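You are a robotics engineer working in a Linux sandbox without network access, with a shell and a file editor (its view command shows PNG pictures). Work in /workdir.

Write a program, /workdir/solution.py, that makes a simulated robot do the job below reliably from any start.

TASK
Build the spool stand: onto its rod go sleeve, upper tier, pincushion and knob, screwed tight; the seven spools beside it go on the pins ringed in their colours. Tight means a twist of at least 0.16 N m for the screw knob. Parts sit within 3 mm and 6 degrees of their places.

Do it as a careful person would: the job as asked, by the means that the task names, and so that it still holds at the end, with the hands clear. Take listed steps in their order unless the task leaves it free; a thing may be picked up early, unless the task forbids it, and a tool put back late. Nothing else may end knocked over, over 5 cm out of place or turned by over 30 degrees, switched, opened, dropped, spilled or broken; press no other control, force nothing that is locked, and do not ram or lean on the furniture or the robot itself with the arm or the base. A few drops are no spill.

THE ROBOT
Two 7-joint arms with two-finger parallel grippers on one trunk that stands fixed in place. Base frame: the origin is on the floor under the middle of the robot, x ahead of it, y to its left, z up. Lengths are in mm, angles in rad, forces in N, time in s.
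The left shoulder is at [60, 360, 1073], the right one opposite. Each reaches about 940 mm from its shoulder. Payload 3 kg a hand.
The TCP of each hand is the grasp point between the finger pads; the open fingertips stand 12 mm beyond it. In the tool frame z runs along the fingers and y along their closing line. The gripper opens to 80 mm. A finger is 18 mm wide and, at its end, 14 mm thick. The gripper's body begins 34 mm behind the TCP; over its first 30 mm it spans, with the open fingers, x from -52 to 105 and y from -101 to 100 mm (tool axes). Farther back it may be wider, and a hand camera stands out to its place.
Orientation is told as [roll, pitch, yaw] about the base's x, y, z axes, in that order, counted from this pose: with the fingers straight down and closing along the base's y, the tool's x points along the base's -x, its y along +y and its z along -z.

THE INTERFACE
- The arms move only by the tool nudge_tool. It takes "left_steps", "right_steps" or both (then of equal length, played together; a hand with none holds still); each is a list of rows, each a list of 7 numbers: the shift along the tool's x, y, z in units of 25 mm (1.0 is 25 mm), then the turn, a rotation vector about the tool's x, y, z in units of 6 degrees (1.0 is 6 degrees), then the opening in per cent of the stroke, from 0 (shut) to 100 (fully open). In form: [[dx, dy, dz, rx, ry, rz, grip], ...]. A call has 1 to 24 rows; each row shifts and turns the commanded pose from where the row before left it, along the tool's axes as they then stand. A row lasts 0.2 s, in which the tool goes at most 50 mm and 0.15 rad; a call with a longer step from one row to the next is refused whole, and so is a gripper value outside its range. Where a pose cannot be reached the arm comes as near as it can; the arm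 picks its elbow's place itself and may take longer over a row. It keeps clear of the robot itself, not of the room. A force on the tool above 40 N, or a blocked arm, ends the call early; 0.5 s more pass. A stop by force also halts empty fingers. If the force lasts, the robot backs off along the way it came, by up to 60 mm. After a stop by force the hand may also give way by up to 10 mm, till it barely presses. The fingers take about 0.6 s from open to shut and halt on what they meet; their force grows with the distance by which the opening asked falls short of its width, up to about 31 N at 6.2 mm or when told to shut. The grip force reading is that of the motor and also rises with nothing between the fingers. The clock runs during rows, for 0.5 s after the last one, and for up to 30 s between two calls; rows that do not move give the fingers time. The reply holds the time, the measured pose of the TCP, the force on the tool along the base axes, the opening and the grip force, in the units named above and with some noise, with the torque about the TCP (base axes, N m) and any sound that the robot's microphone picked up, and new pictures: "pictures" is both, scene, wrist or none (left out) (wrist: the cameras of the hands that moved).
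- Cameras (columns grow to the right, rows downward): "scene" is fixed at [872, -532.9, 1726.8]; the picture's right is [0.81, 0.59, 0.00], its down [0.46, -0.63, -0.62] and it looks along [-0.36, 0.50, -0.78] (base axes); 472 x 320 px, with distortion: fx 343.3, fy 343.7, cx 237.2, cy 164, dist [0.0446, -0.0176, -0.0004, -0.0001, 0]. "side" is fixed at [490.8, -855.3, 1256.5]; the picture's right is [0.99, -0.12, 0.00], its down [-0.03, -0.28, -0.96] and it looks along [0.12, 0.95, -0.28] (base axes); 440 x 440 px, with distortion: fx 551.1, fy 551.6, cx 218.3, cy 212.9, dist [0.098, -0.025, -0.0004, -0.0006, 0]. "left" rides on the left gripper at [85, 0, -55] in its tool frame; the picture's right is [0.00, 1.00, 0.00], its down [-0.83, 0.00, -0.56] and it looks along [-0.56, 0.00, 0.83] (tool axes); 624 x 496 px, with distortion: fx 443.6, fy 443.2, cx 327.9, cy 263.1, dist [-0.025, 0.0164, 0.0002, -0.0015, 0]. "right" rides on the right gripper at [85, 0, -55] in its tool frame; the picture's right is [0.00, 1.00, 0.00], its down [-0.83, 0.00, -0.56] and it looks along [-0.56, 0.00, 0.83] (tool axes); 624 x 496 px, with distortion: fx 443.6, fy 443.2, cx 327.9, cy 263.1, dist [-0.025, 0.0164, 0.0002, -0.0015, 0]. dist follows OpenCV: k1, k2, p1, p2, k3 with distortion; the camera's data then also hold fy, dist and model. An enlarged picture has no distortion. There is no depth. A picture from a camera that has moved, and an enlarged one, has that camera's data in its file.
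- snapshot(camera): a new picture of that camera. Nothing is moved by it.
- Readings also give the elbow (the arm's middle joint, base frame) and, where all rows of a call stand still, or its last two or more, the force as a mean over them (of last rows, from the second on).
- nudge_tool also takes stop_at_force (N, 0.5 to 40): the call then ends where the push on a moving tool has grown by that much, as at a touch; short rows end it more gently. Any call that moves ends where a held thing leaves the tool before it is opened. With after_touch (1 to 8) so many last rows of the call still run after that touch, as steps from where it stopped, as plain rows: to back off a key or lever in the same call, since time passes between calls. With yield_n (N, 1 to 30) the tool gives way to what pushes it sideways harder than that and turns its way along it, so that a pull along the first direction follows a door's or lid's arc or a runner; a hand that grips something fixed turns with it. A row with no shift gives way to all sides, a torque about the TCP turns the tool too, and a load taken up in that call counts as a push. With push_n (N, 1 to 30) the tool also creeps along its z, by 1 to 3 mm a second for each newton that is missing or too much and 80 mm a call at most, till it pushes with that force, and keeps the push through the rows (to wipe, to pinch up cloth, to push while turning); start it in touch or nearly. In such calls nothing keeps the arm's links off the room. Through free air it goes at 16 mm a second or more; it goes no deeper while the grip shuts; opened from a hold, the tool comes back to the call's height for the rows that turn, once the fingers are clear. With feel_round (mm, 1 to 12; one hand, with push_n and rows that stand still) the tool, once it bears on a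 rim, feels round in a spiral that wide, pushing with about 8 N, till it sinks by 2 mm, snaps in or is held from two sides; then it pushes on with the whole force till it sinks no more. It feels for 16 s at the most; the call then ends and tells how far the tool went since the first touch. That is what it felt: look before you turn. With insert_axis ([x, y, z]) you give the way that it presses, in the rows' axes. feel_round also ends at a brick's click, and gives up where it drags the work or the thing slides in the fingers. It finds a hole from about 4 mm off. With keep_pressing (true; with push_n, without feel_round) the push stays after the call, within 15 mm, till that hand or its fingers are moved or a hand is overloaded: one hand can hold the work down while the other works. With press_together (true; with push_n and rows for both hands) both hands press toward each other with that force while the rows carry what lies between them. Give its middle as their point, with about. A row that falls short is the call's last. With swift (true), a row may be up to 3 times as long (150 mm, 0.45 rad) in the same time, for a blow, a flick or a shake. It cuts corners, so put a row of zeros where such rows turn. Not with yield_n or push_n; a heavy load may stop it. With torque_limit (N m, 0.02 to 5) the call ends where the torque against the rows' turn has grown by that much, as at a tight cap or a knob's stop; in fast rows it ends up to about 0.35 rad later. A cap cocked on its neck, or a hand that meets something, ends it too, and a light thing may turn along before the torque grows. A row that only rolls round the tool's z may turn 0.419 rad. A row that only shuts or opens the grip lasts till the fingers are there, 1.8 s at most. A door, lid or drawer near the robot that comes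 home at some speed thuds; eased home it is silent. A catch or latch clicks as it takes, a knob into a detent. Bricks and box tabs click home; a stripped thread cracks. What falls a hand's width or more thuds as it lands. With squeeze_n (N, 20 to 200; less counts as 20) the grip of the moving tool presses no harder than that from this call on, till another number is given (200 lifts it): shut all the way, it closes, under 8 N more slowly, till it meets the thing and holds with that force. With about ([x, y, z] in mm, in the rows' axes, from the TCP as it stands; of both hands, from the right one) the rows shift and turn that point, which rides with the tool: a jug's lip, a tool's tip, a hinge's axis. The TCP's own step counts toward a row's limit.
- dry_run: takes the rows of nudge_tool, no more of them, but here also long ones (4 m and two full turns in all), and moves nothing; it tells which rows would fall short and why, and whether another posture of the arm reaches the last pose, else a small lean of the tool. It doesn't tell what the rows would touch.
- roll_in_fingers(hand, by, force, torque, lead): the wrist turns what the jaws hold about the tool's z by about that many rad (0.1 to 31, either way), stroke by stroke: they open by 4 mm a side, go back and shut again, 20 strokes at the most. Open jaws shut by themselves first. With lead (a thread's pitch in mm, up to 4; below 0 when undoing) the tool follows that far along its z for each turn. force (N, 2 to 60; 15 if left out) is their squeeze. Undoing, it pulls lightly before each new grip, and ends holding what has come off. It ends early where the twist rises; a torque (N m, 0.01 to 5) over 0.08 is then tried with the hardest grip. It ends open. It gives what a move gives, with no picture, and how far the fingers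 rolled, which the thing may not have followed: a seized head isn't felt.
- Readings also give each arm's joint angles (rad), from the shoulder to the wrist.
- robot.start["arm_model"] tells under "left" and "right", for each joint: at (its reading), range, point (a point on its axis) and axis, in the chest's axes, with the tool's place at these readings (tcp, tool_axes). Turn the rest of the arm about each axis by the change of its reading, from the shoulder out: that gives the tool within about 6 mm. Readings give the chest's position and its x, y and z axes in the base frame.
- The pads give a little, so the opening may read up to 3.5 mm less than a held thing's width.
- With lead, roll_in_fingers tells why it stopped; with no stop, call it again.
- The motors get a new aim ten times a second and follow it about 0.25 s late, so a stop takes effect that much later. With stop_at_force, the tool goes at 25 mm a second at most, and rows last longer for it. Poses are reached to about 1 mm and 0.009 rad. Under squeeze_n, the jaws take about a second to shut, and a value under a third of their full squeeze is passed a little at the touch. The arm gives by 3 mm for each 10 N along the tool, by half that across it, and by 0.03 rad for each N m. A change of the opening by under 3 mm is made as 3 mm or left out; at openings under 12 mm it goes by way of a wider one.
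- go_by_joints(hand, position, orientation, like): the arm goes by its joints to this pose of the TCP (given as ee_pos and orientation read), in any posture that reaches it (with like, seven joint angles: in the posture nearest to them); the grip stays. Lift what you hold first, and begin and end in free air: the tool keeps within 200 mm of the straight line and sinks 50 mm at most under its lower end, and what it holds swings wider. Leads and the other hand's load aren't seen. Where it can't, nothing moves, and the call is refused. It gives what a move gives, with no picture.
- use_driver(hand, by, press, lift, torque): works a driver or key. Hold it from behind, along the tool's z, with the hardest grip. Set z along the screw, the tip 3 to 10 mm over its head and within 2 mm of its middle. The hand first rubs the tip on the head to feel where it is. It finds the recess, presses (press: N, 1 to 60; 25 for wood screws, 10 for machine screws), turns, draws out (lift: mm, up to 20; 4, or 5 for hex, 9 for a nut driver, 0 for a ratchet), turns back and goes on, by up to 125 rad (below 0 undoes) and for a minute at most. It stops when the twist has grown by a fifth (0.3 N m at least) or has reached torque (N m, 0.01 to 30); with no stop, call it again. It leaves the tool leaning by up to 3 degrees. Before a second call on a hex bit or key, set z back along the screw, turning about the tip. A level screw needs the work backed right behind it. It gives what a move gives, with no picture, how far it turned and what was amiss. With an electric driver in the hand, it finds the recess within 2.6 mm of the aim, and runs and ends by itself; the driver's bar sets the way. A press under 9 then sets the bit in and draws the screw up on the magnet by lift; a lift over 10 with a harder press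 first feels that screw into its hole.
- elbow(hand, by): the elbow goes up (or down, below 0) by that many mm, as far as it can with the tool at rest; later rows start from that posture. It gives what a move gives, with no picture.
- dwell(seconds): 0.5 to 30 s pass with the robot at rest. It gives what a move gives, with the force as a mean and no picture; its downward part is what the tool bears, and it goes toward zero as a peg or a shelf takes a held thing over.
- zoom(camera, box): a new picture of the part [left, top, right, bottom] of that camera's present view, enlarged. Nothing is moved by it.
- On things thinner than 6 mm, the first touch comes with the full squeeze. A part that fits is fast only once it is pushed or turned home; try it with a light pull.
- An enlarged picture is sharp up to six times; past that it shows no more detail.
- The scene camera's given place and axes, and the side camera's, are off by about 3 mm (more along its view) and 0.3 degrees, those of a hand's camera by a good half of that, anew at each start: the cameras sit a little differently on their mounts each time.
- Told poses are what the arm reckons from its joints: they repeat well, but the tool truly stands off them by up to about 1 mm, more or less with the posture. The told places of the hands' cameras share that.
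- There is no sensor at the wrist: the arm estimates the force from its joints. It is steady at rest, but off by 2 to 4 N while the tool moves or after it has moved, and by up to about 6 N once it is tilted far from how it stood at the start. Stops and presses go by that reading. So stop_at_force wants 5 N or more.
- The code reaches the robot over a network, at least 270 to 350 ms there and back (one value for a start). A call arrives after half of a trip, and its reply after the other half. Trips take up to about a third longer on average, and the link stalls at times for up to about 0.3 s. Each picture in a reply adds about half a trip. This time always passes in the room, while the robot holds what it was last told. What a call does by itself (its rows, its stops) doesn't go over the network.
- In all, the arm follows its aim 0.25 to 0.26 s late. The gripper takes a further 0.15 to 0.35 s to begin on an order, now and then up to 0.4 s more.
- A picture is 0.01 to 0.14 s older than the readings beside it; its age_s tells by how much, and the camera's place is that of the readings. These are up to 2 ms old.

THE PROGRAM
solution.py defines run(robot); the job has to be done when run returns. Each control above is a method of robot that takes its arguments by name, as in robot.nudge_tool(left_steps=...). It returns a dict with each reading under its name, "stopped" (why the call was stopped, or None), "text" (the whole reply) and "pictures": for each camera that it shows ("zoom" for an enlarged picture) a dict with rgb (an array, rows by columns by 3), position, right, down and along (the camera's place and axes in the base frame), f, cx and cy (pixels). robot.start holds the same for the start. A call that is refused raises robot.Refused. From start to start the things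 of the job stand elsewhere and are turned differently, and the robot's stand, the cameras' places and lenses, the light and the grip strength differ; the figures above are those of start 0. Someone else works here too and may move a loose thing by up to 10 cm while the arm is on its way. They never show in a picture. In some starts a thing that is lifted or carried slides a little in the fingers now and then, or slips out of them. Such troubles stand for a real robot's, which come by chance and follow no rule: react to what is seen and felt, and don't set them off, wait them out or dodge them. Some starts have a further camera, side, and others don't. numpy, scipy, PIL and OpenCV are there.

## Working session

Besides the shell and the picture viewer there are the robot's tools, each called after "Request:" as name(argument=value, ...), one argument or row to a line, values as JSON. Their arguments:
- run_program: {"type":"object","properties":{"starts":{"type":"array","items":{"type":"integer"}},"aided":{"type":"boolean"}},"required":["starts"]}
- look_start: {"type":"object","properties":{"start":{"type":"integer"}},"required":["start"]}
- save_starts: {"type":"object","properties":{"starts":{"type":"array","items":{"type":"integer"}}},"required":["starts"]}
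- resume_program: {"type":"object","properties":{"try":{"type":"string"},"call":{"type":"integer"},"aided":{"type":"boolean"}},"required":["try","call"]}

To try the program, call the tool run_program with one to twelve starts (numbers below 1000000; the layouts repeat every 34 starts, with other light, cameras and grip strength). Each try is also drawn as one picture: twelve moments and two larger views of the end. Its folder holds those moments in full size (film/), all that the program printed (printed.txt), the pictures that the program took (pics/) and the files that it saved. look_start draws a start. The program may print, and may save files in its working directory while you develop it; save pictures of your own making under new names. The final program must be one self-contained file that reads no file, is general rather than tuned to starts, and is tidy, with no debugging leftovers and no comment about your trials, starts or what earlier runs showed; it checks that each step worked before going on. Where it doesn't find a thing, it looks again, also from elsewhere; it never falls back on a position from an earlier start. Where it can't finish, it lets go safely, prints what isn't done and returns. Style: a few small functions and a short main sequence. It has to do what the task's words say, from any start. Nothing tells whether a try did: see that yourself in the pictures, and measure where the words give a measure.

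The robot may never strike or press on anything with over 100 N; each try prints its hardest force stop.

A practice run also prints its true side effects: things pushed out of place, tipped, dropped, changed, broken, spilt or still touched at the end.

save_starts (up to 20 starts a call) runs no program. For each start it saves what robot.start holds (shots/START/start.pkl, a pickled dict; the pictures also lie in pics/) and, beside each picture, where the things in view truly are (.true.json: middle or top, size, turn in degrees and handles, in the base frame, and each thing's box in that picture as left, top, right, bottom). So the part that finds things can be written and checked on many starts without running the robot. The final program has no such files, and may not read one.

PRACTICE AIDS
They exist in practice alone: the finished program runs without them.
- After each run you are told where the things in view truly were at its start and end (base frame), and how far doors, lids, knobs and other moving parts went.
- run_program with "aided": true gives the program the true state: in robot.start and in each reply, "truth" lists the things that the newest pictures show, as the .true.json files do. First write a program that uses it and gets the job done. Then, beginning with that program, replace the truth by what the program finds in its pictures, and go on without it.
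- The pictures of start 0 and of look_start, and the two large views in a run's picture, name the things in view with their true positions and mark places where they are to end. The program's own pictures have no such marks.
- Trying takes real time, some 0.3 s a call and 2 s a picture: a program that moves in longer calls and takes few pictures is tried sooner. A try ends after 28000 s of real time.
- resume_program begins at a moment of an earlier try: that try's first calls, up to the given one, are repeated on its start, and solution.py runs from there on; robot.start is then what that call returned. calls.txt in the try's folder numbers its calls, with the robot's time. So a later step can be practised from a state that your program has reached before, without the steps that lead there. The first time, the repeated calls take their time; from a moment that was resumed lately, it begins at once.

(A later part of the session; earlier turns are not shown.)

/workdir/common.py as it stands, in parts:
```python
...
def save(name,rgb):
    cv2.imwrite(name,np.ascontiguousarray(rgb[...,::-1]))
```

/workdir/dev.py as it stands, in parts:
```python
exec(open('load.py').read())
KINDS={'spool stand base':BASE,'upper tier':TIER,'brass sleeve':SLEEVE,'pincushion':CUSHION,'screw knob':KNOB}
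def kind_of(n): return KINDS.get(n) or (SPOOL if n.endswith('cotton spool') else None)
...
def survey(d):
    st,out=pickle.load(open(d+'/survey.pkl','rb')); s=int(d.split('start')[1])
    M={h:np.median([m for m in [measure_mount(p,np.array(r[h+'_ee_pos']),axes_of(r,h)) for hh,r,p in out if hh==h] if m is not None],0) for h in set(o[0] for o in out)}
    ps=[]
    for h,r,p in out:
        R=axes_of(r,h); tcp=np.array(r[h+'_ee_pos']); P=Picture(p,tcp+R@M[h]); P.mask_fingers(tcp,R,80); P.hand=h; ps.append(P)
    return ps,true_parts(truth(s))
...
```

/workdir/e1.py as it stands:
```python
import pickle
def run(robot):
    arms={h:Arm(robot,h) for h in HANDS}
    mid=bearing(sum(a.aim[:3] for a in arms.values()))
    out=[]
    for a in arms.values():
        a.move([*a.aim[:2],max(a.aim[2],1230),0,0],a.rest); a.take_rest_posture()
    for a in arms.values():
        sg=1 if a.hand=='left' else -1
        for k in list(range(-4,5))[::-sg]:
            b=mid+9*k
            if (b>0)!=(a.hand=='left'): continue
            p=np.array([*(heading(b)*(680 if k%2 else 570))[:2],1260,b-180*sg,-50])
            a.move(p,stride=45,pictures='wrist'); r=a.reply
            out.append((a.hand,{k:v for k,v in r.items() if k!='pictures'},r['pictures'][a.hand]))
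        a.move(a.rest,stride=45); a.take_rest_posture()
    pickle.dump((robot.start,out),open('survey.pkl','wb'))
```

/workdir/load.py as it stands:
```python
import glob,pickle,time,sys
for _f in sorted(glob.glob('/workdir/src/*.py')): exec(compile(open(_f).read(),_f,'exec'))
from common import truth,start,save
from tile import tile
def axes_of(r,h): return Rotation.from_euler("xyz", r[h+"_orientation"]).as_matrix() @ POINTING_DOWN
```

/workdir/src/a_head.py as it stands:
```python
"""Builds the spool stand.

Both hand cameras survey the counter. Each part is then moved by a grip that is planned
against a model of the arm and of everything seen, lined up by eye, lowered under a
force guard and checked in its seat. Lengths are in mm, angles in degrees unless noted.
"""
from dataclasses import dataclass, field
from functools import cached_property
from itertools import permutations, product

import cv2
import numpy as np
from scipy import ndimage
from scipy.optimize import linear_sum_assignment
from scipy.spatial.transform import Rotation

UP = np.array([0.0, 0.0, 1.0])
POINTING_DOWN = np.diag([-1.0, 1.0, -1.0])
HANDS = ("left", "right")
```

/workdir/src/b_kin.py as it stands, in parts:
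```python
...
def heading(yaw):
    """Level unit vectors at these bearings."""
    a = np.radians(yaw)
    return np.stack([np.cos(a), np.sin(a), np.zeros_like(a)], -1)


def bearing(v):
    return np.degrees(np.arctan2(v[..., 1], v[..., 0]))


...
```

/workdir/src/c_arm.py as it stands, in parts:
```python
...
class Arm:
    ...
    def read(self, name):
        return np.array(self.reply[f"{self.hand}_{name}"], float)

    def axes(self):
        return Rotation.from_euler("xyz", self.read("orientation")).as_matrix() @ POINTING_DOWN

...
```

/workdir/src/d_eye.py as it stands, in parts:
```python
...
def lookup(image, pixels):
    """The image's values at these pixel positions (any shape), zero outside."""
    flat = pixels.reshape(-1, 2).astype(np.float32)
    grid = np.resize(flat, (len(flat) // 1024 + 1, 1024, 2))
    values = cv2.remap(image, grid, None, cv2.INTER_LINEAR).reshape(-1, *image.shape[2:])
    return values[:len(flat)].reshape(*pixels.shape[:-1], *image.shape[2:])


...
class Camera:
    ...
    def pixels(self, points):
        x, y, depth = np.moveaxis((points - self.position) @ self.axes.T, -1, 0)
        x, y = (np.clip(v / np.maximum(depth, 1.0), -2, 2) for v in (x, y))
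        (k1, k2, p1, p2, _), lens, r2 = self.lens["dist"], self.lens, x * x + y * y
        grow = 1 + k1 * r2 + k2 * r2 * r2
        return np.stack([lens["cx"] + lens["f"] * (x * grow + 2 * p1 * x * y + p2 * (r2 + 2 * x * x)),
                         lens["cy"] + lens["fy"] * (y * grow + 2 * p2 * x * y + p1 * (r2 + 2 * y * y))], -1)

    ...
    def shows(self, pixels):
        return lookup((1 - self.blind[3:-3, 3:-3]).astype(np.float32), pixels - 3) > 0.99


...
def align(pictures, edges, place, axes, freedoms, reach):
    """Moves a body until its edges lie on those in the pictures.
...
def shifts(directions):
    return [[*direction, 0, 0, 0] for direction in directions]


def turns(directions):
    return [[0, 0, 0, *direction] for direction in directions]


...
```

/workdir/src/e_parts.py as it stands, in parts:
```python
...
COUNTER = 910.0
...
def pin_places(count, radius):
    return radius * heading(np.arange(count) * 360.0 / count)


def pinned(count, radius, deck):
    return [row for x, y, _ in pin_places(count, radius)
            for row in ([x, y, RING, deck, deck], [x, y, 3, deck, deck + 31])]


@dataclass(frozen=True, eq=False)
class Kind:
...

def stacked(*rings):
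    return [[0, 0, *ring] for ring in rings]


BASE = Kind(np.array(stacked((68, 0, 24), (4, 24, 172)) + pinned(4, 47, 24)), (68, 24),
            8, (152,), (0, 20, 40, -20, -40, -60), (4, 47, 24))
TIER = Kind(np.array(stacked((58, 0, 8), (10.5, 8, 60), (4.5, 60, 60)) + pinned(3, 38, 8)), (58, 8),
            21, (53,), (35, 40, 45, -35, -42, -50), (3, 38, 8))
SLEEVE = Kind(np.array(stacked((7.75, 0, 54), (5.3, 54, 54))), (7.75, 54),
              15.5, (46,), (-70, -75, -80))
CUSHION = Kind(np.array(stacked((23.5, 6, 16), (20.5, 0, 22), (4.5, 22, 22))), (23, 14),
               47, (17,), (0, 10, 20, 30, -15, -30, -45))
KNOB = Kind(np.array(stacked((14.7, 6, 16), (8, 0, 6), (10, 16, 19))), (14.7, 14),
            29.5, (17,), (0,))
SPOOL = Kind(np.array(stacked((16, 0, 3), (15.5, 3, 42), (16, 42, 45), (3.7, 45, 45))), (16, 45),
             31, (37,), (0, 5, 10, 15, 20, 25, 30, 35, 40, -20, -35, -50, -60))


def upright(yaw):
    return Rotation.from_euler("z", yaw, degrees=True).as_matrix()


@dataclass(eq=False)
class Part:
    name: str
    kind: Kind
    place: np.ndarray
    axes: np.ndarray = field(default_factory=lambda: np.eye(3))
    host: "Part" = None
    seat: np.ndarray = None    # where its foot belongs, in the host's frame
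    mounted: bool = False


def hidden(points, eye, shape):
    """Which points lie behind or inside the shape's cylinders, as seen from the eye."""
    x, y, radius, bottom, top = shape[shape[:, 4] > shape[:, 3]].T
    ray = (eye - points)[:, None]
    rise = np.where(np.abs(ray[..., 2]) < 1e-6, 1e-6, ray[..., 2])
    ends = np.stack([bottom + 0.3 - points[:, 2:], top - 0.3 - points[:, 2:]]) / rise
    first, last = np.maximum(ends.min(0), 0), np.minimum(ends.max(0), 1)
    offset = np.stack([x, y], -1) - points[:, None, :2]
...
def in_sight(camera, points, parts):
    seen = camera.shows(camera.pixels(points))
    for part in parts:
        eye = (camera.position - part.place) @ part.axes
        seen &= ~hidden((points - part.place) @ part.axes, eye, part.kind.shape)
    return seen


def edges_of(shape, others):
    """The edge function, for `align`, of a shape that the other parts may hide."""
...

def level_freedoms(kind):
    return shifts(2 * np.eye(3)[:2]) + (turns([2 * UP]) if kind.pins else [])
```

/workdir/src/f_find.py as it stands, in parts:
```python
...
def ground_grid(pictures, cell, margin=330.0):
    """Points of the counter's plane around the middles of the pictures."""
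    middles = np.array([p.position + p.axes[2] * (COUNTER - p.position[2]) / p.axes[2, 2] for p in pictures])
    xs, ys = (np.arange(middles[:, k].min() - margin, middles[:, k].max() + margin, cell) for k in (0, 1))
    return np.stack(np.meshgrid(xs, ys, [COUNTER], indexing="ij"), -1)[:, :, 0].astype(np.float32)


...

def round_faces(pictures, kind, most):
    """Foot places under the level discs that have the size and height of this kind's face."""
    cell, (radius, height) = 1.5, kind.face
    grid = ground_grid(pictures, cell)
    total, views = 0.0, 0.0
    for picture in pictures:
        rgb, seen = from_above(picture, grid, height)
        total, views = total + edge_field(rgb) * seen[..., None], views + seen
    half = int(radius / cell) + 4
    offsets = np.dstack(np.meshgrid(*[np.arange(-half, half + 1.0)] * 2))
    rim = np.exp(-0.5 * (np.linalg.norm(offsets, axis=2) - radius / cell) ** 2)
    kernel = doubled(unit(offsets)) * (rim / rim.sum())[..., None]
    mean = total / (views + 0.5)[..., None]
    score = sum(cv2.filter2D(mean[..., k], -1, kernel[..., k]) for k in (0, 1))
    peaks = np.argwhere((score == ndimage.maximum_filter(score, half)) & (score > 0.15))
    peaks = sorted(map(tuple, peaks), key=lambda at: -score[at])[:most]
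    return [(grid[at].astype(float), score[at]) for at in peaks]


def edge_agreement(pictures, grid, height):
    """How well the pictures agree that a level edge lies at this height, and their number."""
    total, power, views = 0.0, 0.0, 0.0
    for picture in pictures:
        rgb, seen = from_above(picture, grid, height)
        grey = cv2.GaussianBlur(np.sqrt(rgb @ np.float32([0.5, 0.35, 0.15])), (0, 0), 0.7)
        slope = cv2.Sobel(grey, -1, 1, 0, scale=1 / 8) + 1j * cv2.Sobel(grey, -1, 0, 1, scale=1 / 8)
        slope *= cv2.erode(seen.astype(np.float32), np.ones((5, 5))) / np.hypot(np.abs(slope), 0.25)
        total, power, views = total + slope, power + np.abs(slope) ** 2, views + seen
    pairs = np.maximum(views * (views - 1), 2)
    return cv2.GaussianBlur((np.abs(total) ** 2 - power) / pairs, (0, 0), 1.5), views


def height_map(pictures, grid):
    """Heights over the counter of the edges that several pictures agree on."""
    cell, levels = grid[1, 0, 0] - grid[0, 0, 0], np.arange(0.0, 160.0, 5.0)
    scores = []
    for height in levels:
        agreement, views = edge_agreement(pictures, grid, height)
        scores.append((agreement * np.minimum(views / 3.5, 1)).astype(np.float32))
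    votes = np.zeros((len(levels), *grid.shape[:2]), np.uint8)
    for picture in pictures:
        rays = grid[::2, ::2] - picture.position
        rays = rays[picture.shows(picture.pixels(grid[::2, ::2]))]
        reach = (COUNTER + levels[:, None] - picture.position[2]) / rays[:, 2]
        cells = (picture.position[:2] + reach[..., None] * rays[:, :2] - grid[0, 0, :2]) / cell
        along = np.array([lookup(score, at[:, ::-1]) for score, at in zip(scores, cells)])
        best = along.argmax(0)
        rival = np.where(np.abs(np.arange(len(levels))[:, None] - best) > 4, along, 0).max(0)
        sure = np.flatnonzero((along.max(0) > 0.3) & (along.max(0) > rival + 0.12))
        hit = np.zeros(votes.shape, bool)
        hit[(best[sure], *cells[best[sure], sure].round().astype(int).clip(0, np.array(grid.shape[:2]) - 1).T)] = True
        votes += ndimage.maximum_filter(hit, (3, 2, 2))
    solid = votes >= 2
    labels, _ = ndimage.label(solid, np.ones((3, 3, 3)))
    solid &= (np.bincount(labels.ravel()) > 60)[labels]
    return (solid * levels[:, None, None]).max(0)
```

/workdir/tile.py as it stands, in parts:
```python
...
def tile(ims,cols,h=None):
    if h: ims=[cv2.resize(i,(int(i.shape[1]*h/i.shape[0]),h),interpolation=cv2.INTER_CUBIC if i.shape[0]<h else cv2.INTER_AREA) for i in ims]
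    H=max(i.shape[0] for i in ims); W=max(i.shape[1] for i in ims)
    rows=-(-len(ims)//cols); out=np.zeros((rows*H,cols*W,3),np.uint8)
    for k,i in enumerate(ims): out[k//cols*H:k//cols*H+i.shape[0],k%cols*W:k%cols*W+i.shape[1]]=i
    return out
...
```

View /workdir/v/a.png

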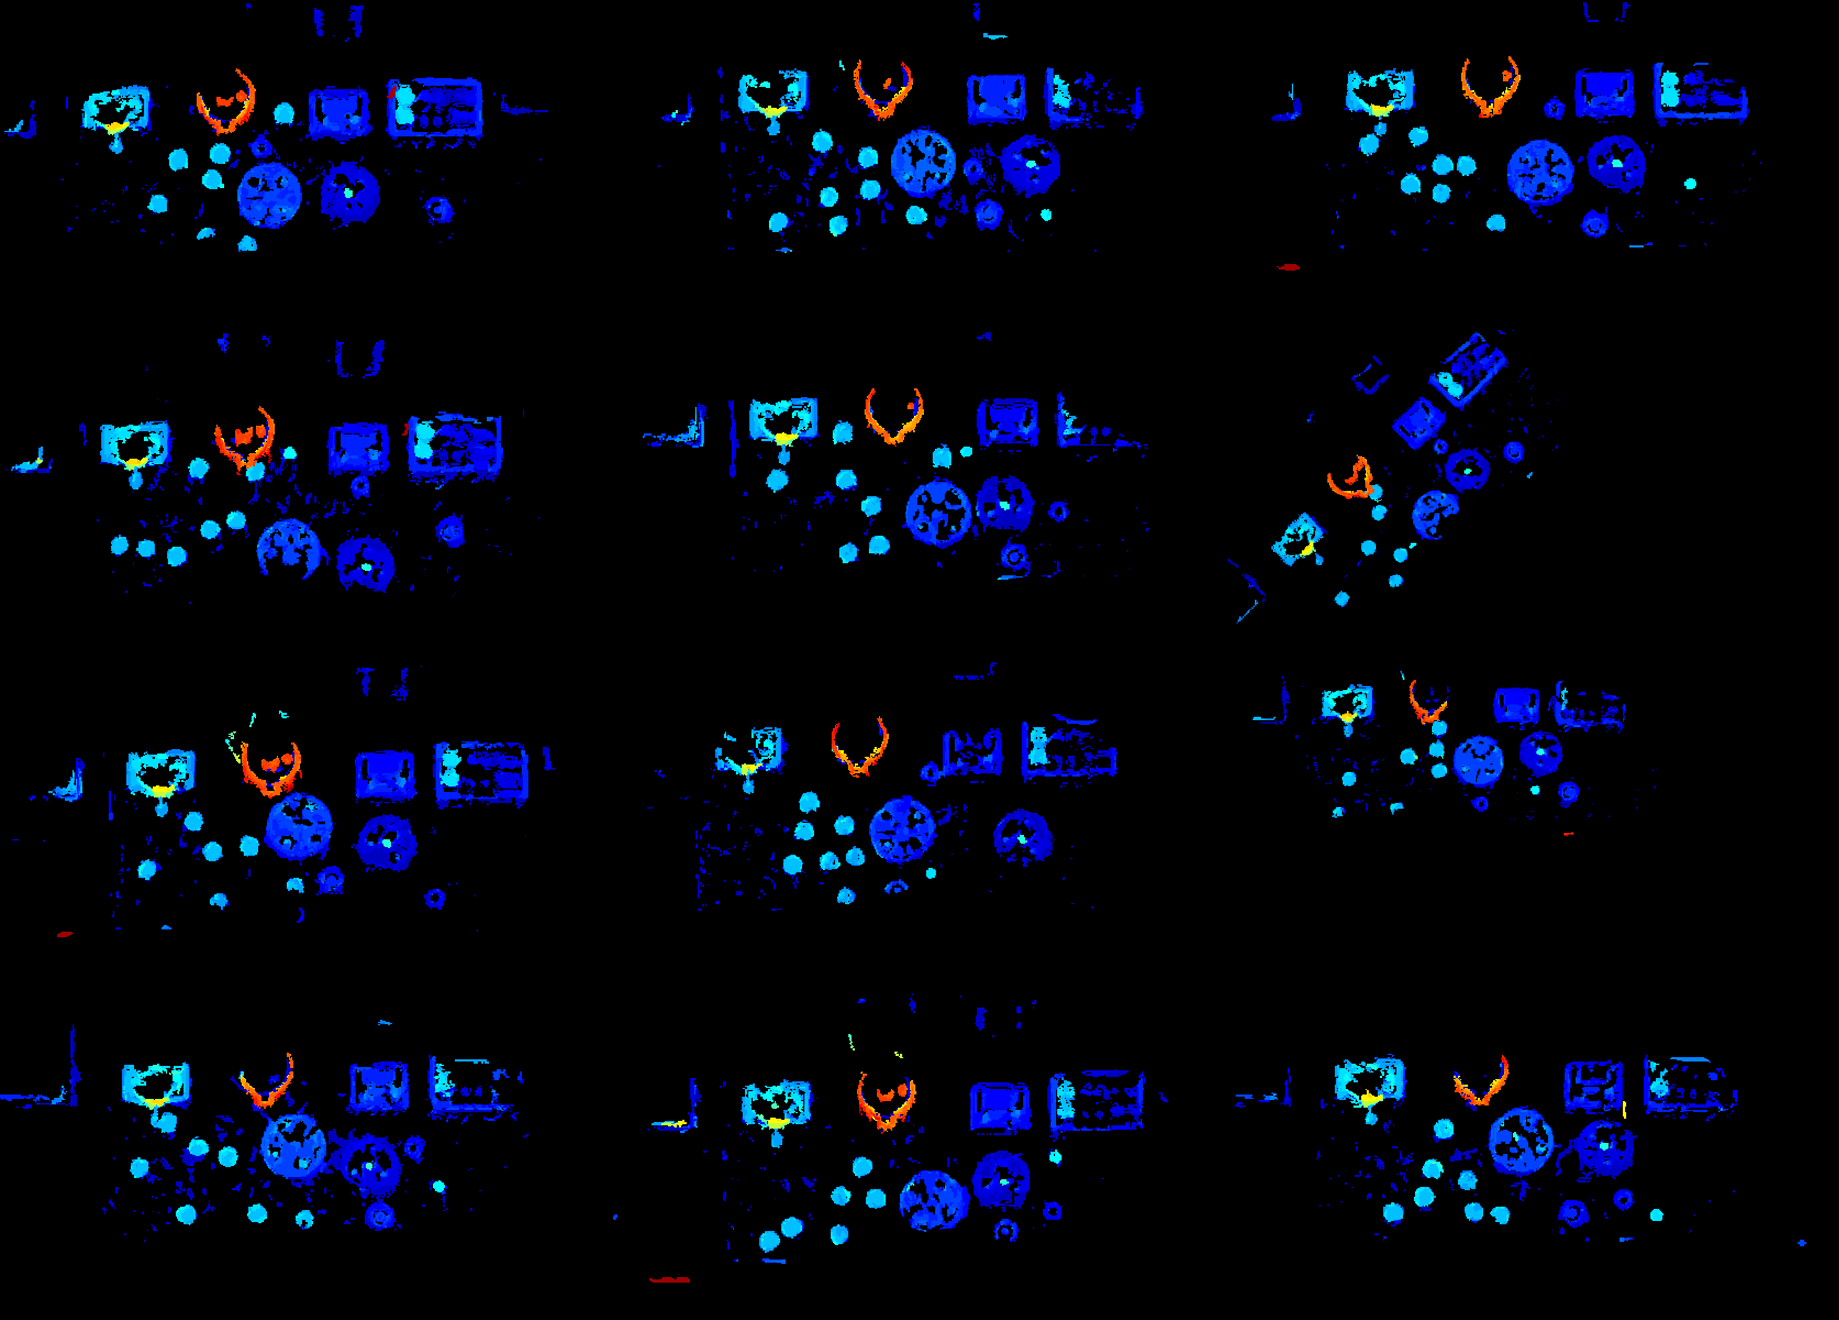

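```bash
cd /workdir; cat > t1.py <<'E'
exec(open('dev.py').read())
import collections
def colour(ps,points_for,parts):
    c=[]
    for P in ps:
        pts=points_for(P); pts=pts[in_sight(P,pts,parts)]; c.append(lookup(P.rgb,P.pixels(pts)))
    c=np.vstack(c); return np.median(c,0)
def side(p):
    def f(P):
        to=P.position-p.place
        if np.hypot(*to[:2])<0.2*to[2]: return np.zeros((0,3))
        return (p.place+15.6*heading(bearing(to)+np.arange(-30,31,10.))[:,None]+np.arange(14,31,4.)[:,None]*UP).reshape(-1,3)
    return f
def ring(c,r): return lambda P: c+r*heading(np.arange(0,360,15.))
C=collections.defaultdict(list)
for d in sorted(glob.glob('runs/010_*')):
    ps,parts=survey(d)
    for p in parts:
        if p.kind is SPOOL: C[p.name.split()[0]].append(colour(ps,side(p),parts)); C['flange'].append(colour(ps,ring(p.place+45*UP,10),parts))
        elif p.kind.pins:
            for n,q in zip(('red','blue','yellow','white') if p.kind is BASE else ('green','orange','purple'),pin_places(*p.kind.pins[:2])):
                C['ring '+n].append(colour(ps,ring(p.place+p.axes@q+p.kind.pins[2]*UP,12),parts))
            C['wood'].append(colour(ps,ring(p.place+p.kind.pins[2]*UP,17),parts))
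        else: C[p.name].append(colour(ps,ring(p.place+p.kind.height*UP,{SLEEVE:6.5,KNOB:5,CUSHION:12}[p.kind]),parts))
for n,v in sorted(C.items()):
    v=np.array(v); ch=(v-v.mean(1,keepdims=True))/v.max(1,keepdims=True)
    hue=np.degrees(np.arctan2(3**.5*(v[:,1]-v[:,2]),2*v[:,0]-v[:,1]-v[:,2])); sat=1-v.min(1)/v.max(1)
    print('%-14s'%n,v.mean(0).round(),v.max(1).min().round(),'hue %.0f..%.0f sat %.2f..%.2f'%(hue.min(),hue.max(),sat.min(),sat.max()))
E
time python t1.py
```

```text
blue           [ 51.  73. 121.] 95.0 hue -140..-135 sat 0.50..0.63
brass sleeve   [175. 154.  91.] 133.0 hue 41..56 sat 0.32..0.56
flange         [239. 230. 195.] 153.0 hue 37..134 sat 0.00..0.38
green          [ 56. 103.  66.] 80.0 hue 118..139 sat 0.37..0.52
orange         [148.  81.  41.] 71.0 hue 19..23 sat 0.71..0.79
pincushion     [231. 157. 196.] 183.0 hue -55..-20 sat 0.18..0.39
purple         [ 79.  58. 101.] 85.0 hue -95..-75 sat 0.37..0.46
red            [127.  49.  45.] 75.0 hue -2..4 sat 0.59..0.71
ring blue      [ 92. 138. 217.] 147.0 hue -144..-140 sat 0.54..0.63
ring green     [108. 186. 125.] 143.0 hue 125..145 sat 0.36..0.48
ring orange    [243. 172. 105.] 218.0 hue 23..46 sat 0.42..0.71
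ring purple    [159. 122. 202.] 139.0 hue -102..-82 sat 0.34..0.44
ring red       [221.  94.  90.] 170.0 hue -2..3 sat 0.54..0.66
ring white     [244. 243. 242.] 222.0 hue -164..144 sat 0.00..0.08
ring yellow    [246. 234. 123.] 230.0 hue 46..60 sat 0.33..0.68
screw knob     [247. 245. 240.] 217.0 hue -133..133 sat 0.00..0.09
white          [162. 160. 157.] 134.0 hue -179..49 sat 0.01..0.11
wood           [182. 146. 106.] 132.0 hue 27..34 sat 0.33..0.48
yellow         [161. 138.  51.] 96.0 hue 44..55 sat 0.63..0.71
real	0m7.706s
user	0m13.209s
sys	0m0.488s
```

```bash
cd /workdir; python - <<'E'
s=open('src/e_parts.py').read()
a=s.index('@dataclass(frozen=True'); b=s.index('def upright')
s=s[:a]+'''def stacked(*rings):
    return [[0, 0, *ring] for ring in rings]


@dataclass(frozen=True, eq=False)
class Kind:
    shape: np.ndarray
    face: tuple            # radius and height of the round face that it is found by
    swatch: tuple          # radius and height at which its colour is read
    width: float           # of the place where the fingers take it
    hold: float            # height of the TCP over its foot
    tilts: tuple           # of the grips to choose from
    pins: tuple = ()       # count, radius and deck height

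    @property
    def height(self):
        return self.shape[:, 4].max()

    @property
    def radius(self):
        return self.shape[:, 2].max()


BASE = Kind(np.array(stacked((68, 0, 24), (4, 24, 172)) + pinned(4, 47, 24)), (68, 24), (17, 24),
            8, 150, (0, 20, 40, -20, -40, -60), (4, 47, 24))
TIER = Kind(np.array(stacked((58, 0, 8), (10.5, 8, 60), (4.5, 60, 60)) + pinned(3, 38, 8)), (58, 8), (17, 8),
            21, 53, (35, 40, 45, -35, -42, -50), (3, 38, 8))
SLEEVE = Kind(np.array(stacked((7.75, 0, 54), (5.3, 54, 54))), (7.75, 54), (6.5, 54),
              15.5, 46, (-70, -75, -80))
CUSHION = Kind(np.array(stacked((23.5, 6, 16), (20.5, 0, 22), (4.5, 22, 22))), (23, 14), (12, 22),
               47, 17, (0, 10, 20, 30, -15, -30, -45))
KNOB = Kind(np.array(stacked((14.7, 6, 16), (8, 0, 6), (10, 16, 19))), (14.7, 14), (5, 19),
            29.5, 17, (0, 15, 30, -20, -40))
SPOOL = Kind(np.array(stacked((16, 0, 3), (15.5, 3, 42), (16, 42, 45), (3.7, 45, 45))), (16, 45), (15.6, 22),
             31, 37, (0, 5, 10, 15, 20, 25, 30, 35, 40, -20, -35, -50, -60))

THREAD_HUES = {"red": 1, "orange": 25, "yellow": 52, "green": 130, "blue": -140, "purple": -88, "white": None}
# Name: kind and hue (None is white). Big things come first, as they rule out look-alikes.
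WANTED = {"base": (BASE, 31), "tier": (TIER, 31), "pincushion": (CUSHION, -38),
          **{f"{colour} spool": (SPOOL, hue) for colour, hue in THREAD_HUES.items()},
          "knob": (KNOB, None), "sleeve": (SLEEVE, 48)}


'''+s[b:]
s=s.replace('''def level_freedoms(kind):
    return shifts(2 * np.eye(3)[:2]) + (turns([2 * UP]) if kind.pins else [])
''','''def riders(part, parts):
    """The parts that are mounted on this one, or on those."""
    return [rider for other in parts if other.mounted and other.host is part
            for rider in (other, *riders(other, parts))]


def set_pose(part, parts, place, axes):
    """Puts a part there in the model, and with it all that it carries."""
    turn = axes @ part.axes.T
    for rider in riders(part, parts):
        rider.place, rider.axes = place + turn @ (rider.place - part.place), turn @ rider.axes
    part.place, part.axes = place, axes


def whole_shape(part, parts):
    shapes = [part.kind.shape]
    for rider in riders(part, parts):
        shape = rider.kind.shape.copy()
        feet = (rider.place + shape[:, :2] @ rider.axes[:, :2].T - part.place) @ part.axes
        shape[:, :2], shape[:, 3:] = feet[:, :2], shape[:, 3:] + feet[:, 2:]
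        shapes.append(shape)
    return np.vstack(shapes)


def locate(pictures, part, parts, reach, swing=2.0):
    """Fits a part, with all that it carries, on the level where it stands: place, axes, share."""
    others = [other for other in parts if other is not part and other not in riders(part, parts)]
    freedoms, reaches = shifts(2 * np.eye(3)[:2]), [reach / 2] * 2
    if part.kind.pins:
        freedoms, reaches = freedoms + turns([2 * UP]), reaches + [swing / 2] * (swing > 2)
    return align(pictures, edges_of(whole_shape(part, parts), others), part.place, part.axes, freedoms, reaches)
''')
open('src/e_parts.py','w').write(s)
s=open('src/f_find.py').read()
a=s.index('def edge_agreement')
s=s[:a]+'''def ring_points(centre, radius, height):
    return centre + height * UP + radius * heading(np.arange(0.0, 360.0, 10.0))


def colour_at(pictures, points, parts):
    """The median colour of those points that are in sight."""
    colours = np.vstack([lookup(p.rgb, p.pixels(points))[in_sight(p, points, parts)] for p in pictures])
    return np.median(colours, 0) if len(colours) else np.array([0.0, 255.0, 255.0])


def colour_gap(rgb, hue):
    """0 for the same hue, about 1 for one 60 degrees off, or between white and a full colour."""
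    red, green, blue = rgb
    fullness = min((1 - rgb.min() / (rgb.max() + 1)) / 0.3, 1.0)
    seen = fullness * np.exp(1j * np.arctan2(3 ** 0.5 * (green - blue), 2 * red - green - blue))
    return abs(seen - (0 if hue is None else np.exp(1j * np.radians(hue))))


def looks_bare(pictures, points):
    """Where the darkest view of these points shows the dark counter; glare moves with the view."""
    darkest = np.full(points.shape, 255.0, np.float32)
    for picture in pictures:
        pixels = picture.pixels(points)
        rgb = lookup(picture.rgb, pixels)
        darker = picture.shows(pixels) & (rgb[..., 0] < darkest[..., 0])
        darkest[darker] = rgb[darker]
    return (darkest[..., 0] < 90) & (darkest[..., 0] - darkest[..., 2] < 14)


def fit_any_turn(pictures, part, parts):
    """Fits a part from each way that it may be turned, takes the best and returns its share."""
    fits, first = [], part.axes
    period = 360 if riders(part, parts) else 360 / part.kind.pins[0] if part.kind.pins else 1
    for yaw in np.arange(0.0, period, 15.0):
        set_pose(part, parts, part.place, upright(yaw) @ first)
        fits.append(locate(pictures, part, parts, 2.0, 8.0))
    place, axes, share = max(fits, key=lambda fit: fit[2])
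    set_pose(part, parts, place, axes)
    return share


def find_standing(pictures, names, known):
    """Those of the named parts that stand upright on the counter, clear of the known ones."""
    found = []
    for kind in dict.fromkeys(WANTED[name][0] for name in names):
        wanted = [name for name in names if WANTED[name][0] is kind]
        spots, costs = [], []
        for place, score in round_faces(pictures, kind):
            clear = all(np.linalg.norm((place - other.place)[:2]) > kind.radius + other.kind.radius - 8
                        for other in known + found)
            if clear and looks_bare(pictures, ring_points(place, kind.radius + 9, 0)).mean() > 0.5:
                rgb = colour_at(pictures, ring_points(place, *kind.swatch), [Part("", kind, place)] + known + found)
                spots.append(place)
                costs.append([min(colour_gap(rgb, WANTED[name][1]) + 1 - score, 1.0) for name in wanted])
        for row, column in zip(*linear_sum_assignment(np.reshape(costs, (-1, len(wanted))))):
            part = Part(wanted[column], kind, spots[row])
            if costs[row][column] < 1 and fit_any_turn(pictures, part, known + found) > 0.3:
                found.append(part)
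    return found


def assign_seats(pictures, parts):
    """Gives each part its host and seat; a spool's pin is the one ringed in its colour."""
    base, tier = parts["base"], parts["tier"]
    level = BASE.pins[2]
    for name in ("sleeve", "tier", "pincushion", "knob"):
        parts[name].host, parts[name].seat = base, level * UP
        level += parts[name].kind.height
    seats = [(host, at + host.kind.pins[2] * UP) for host in (base, tier) for at in pin_places(*host.kind.pins[:2])]
    rings = [colour_at(pictures, ring_points(host.place + host.axes @ seat, 12, 0), parts.values())
             for host, seat in seats]
    costs = [[colour_gap(rgb, hue) ** 2 for rgb in rings] for hue in THREAD_HUES.values()]
    for colour, column in zip(THREAD_HUES, linear_sum_assignment(costs)[1]):
        spool = parts[f"{colour} spool"]
        spool.host, spool.seat = seats[column]


# ---------------------------------------------------------------- mapping the rest of the counter

'''+s[a:]
s=s.replace("def round_faces(pictures, kind, most):","def round_faces(pictures, kind):").replace('''(score > 0.15))
    peaks = sorted(map(tuple, peaks), key=lambda at: -score[at])[:most]
    return [(grid[at].astype(float), score[at]) for at in peaks]''','''(score > 0.4))
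    return [(grid[at].astype(float), score[at]) for at in map(tuple, peaks)]''')
s=s.replace("np.arange(0.0, 160.0, 5.0)","np.arange(0.0, 240.0, 5.0)")
s+='''

def covering_posts(grid, mask, top):
    """A few posts of this height that cover the mask."""
    cell = grid[1, 0, 0] - grid[0, 0, 0]
    depth, posts = ndimage.distance_transform_edt(mask) * cell, []
    points, depth = grid[mask][:, :2], depth[mask]
    uncovered = depth > 0
    while uncovered.any():
        gaps = np.linalg.norm(points - points[uncovered][np.argmax(depth[uncovered])], axis=1)
        best = np.argmax(np.where(gaps <= depth + 3, depth - 0.01 * gaps, -1))
        posts.append([*points[best], depth[best] + 2, top])
        uncovered &= np.linalg.norm(points - points[best], axis=1) > depth[best] + 6
    return posts


def filled_blobs(mask, least_area):
    """The convex hulls of the mask's larger clusters."""
    labels, count = ndimage.label(ndimage.binary_dilation(mask, iterations=4))
    hulls = np.zeros(mask.shape, np.uint8)
    for label in range(1, count + 1):
        cells = np.argwhere(mask & (labels == label))[:, ::-1].astype(np.int32)
        if len(cells) >= least_area:
            cv2.fillConvexPoly(hulls, cv2.convexHull(cells), 1)
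    return hulls > 0


def map_counter(pictures, parts):
    """Posts that cover the clutter, and spots [x, y, free radius] of the bare counter."""
    cell = 2.5
    grid = ground_grid(pictures, cell)
    heights, bare = height_map(pictures, grid), looks_bare(pictures, grid)
    for part in parts:
        near = np.linalg.norm(grid[..., :2] - part.place[:2], axis=2) < part.kind.radius + 10
        heights[near & (heights < part.kind.height + 25)] = 0
        bare |= near
    labels, _ = ndimage.label(ndimage.binary_opening(bare, iterations=3))
    counter = labels == np.argmax(np.bincount(labels[labels > 0]))
    heights *= ndimage.binary_erosion(filled_blobs(counter, 1), iterations=6)
    posts, covered = [], np.zeros_like(bare)
    for low, high in ((150, 240), (115, 150), (70, 115), (40, 70), (20, 40)):
        mask = filled_blobs((heights >= low) & ~covered, 25)
        posts += covering_posts(grid, mask, COUNTER + min(heights[mask].max(initial=0) + 5, high))
        covered |= mask
    room = ndimage.distance_transform_edt(np.pad(ndimage.binary_closing(counter, iterations=3) & ~covered, 1))
    spots = np.dstack([grid[..., :2], room[1:-1, 1:-1] * cell])[::8, ::8].reshape(-1, 3)
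    return np.reshape(posts, (-1, 4)), spots[spots[:, 2] > 30].astype(float)
'''
open('src/f_find.py','w').write(s)
s=open('e1.py').read()
s=s.replace("range(-4,5)","range(-5,6)").replace("mid+9*k","mid+7.5*k").replace("(680 if k%2 else 570))[:2],1260,b-180*sg,-50]","(560 if k%2 else 680))[:2],1270,b-180*sg,-50 if k%2 else -62]")
open('e1.py','w').write(s)
E
cat > t1.py <<'E'
exec(open('dev.py').read())
def short(n): return {'spool stand base':'base','upper tier':'tier','brass sleeve':'sleeve','screw knob':'knob'}.get(n,n.replace('cotton ',''))
ims=[]
for d in sys.argv[1:]:
    ps,tr=survey(d); t=time.time(); tr={short(p.name):p for p in tr}
    found={p.name:p for p in find_standing(ps,list(WANTED),[])}; t1=time.time()-t
    err=max(np.linalg.norm(p.place-tr[n].place) for n,p in found.items())
    bad=[]
    if 'base' in found and 'tier' in found and len(found)==12:
        assign_seats(ps,found)
        for i,c in enumerate(('red','blue','yellow','white','green','orange','purple')):
            h=tr['base' if i<4 else 'tier']; q=h.place+h.axes@pin_places(*h.kind.pins[:2])[i%4]; sp=found[c+' spool']
            if np.linalg.norm((sp.host.place+sp.host.axes@sp.seat-q)[:2])>3.5: bad.append(c)
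    posts,spots=map_counter(ps,list(found.values()))
    print(d[-7:],set(WANTED)-set(found),'err %.1f'%err,bad,len(posts),'%.1f %.1f'%(t1,time.time()-t-t1),flush=True)
    pickle.dump((found,posts,spots),open(d+'/scene.pkl','wb')) if 0 else None
    im=np.zeros((620,1100,3),np.uint8); 
    M=upright(-45) if d.endswith('21') else np.eye(3)
    def uv(p): q=M@[p[0],p[1],0]; return (int(520-q[1]),int(1080-q[0]))
    for s_ in spots: cv2.circle(im,uv(s_),2,(90,90,90),-1)
    for p in posts[::-1]: cv2.circle(im,uv(p),int(p[2]),tuple(int(x) for x in cv2.applyColorMap(np.uint8([[p[3]-910]]),cv2.COLORMAP_JET)[0,0,::-1]),-1)
    for p in found.values(): cv2.circle(im,uv(p.place),int(p.kind.radius),(255,255,255),2)
    cv2.putText(im,d[-7:],(5,600),0,1.2,(255,255,255),2); ims.append(im)
save('v/a.png',tile(ims,3,330))
E
time python t1.py runs/010_start{0,21,24}; cat src/a_head.py src/b_kin.py src/c_arm.py e1.py > solution.py
```

```text
_start0 set() err 1.3 [] 83 5.4 5.0
start21 set() err 1.7 [] 78 6.0 5.7
start24 set() err 1.3 [] 109 5.3 4.8
real	0m34.359s
user	0m39.553s
sys	0m1.539s
```

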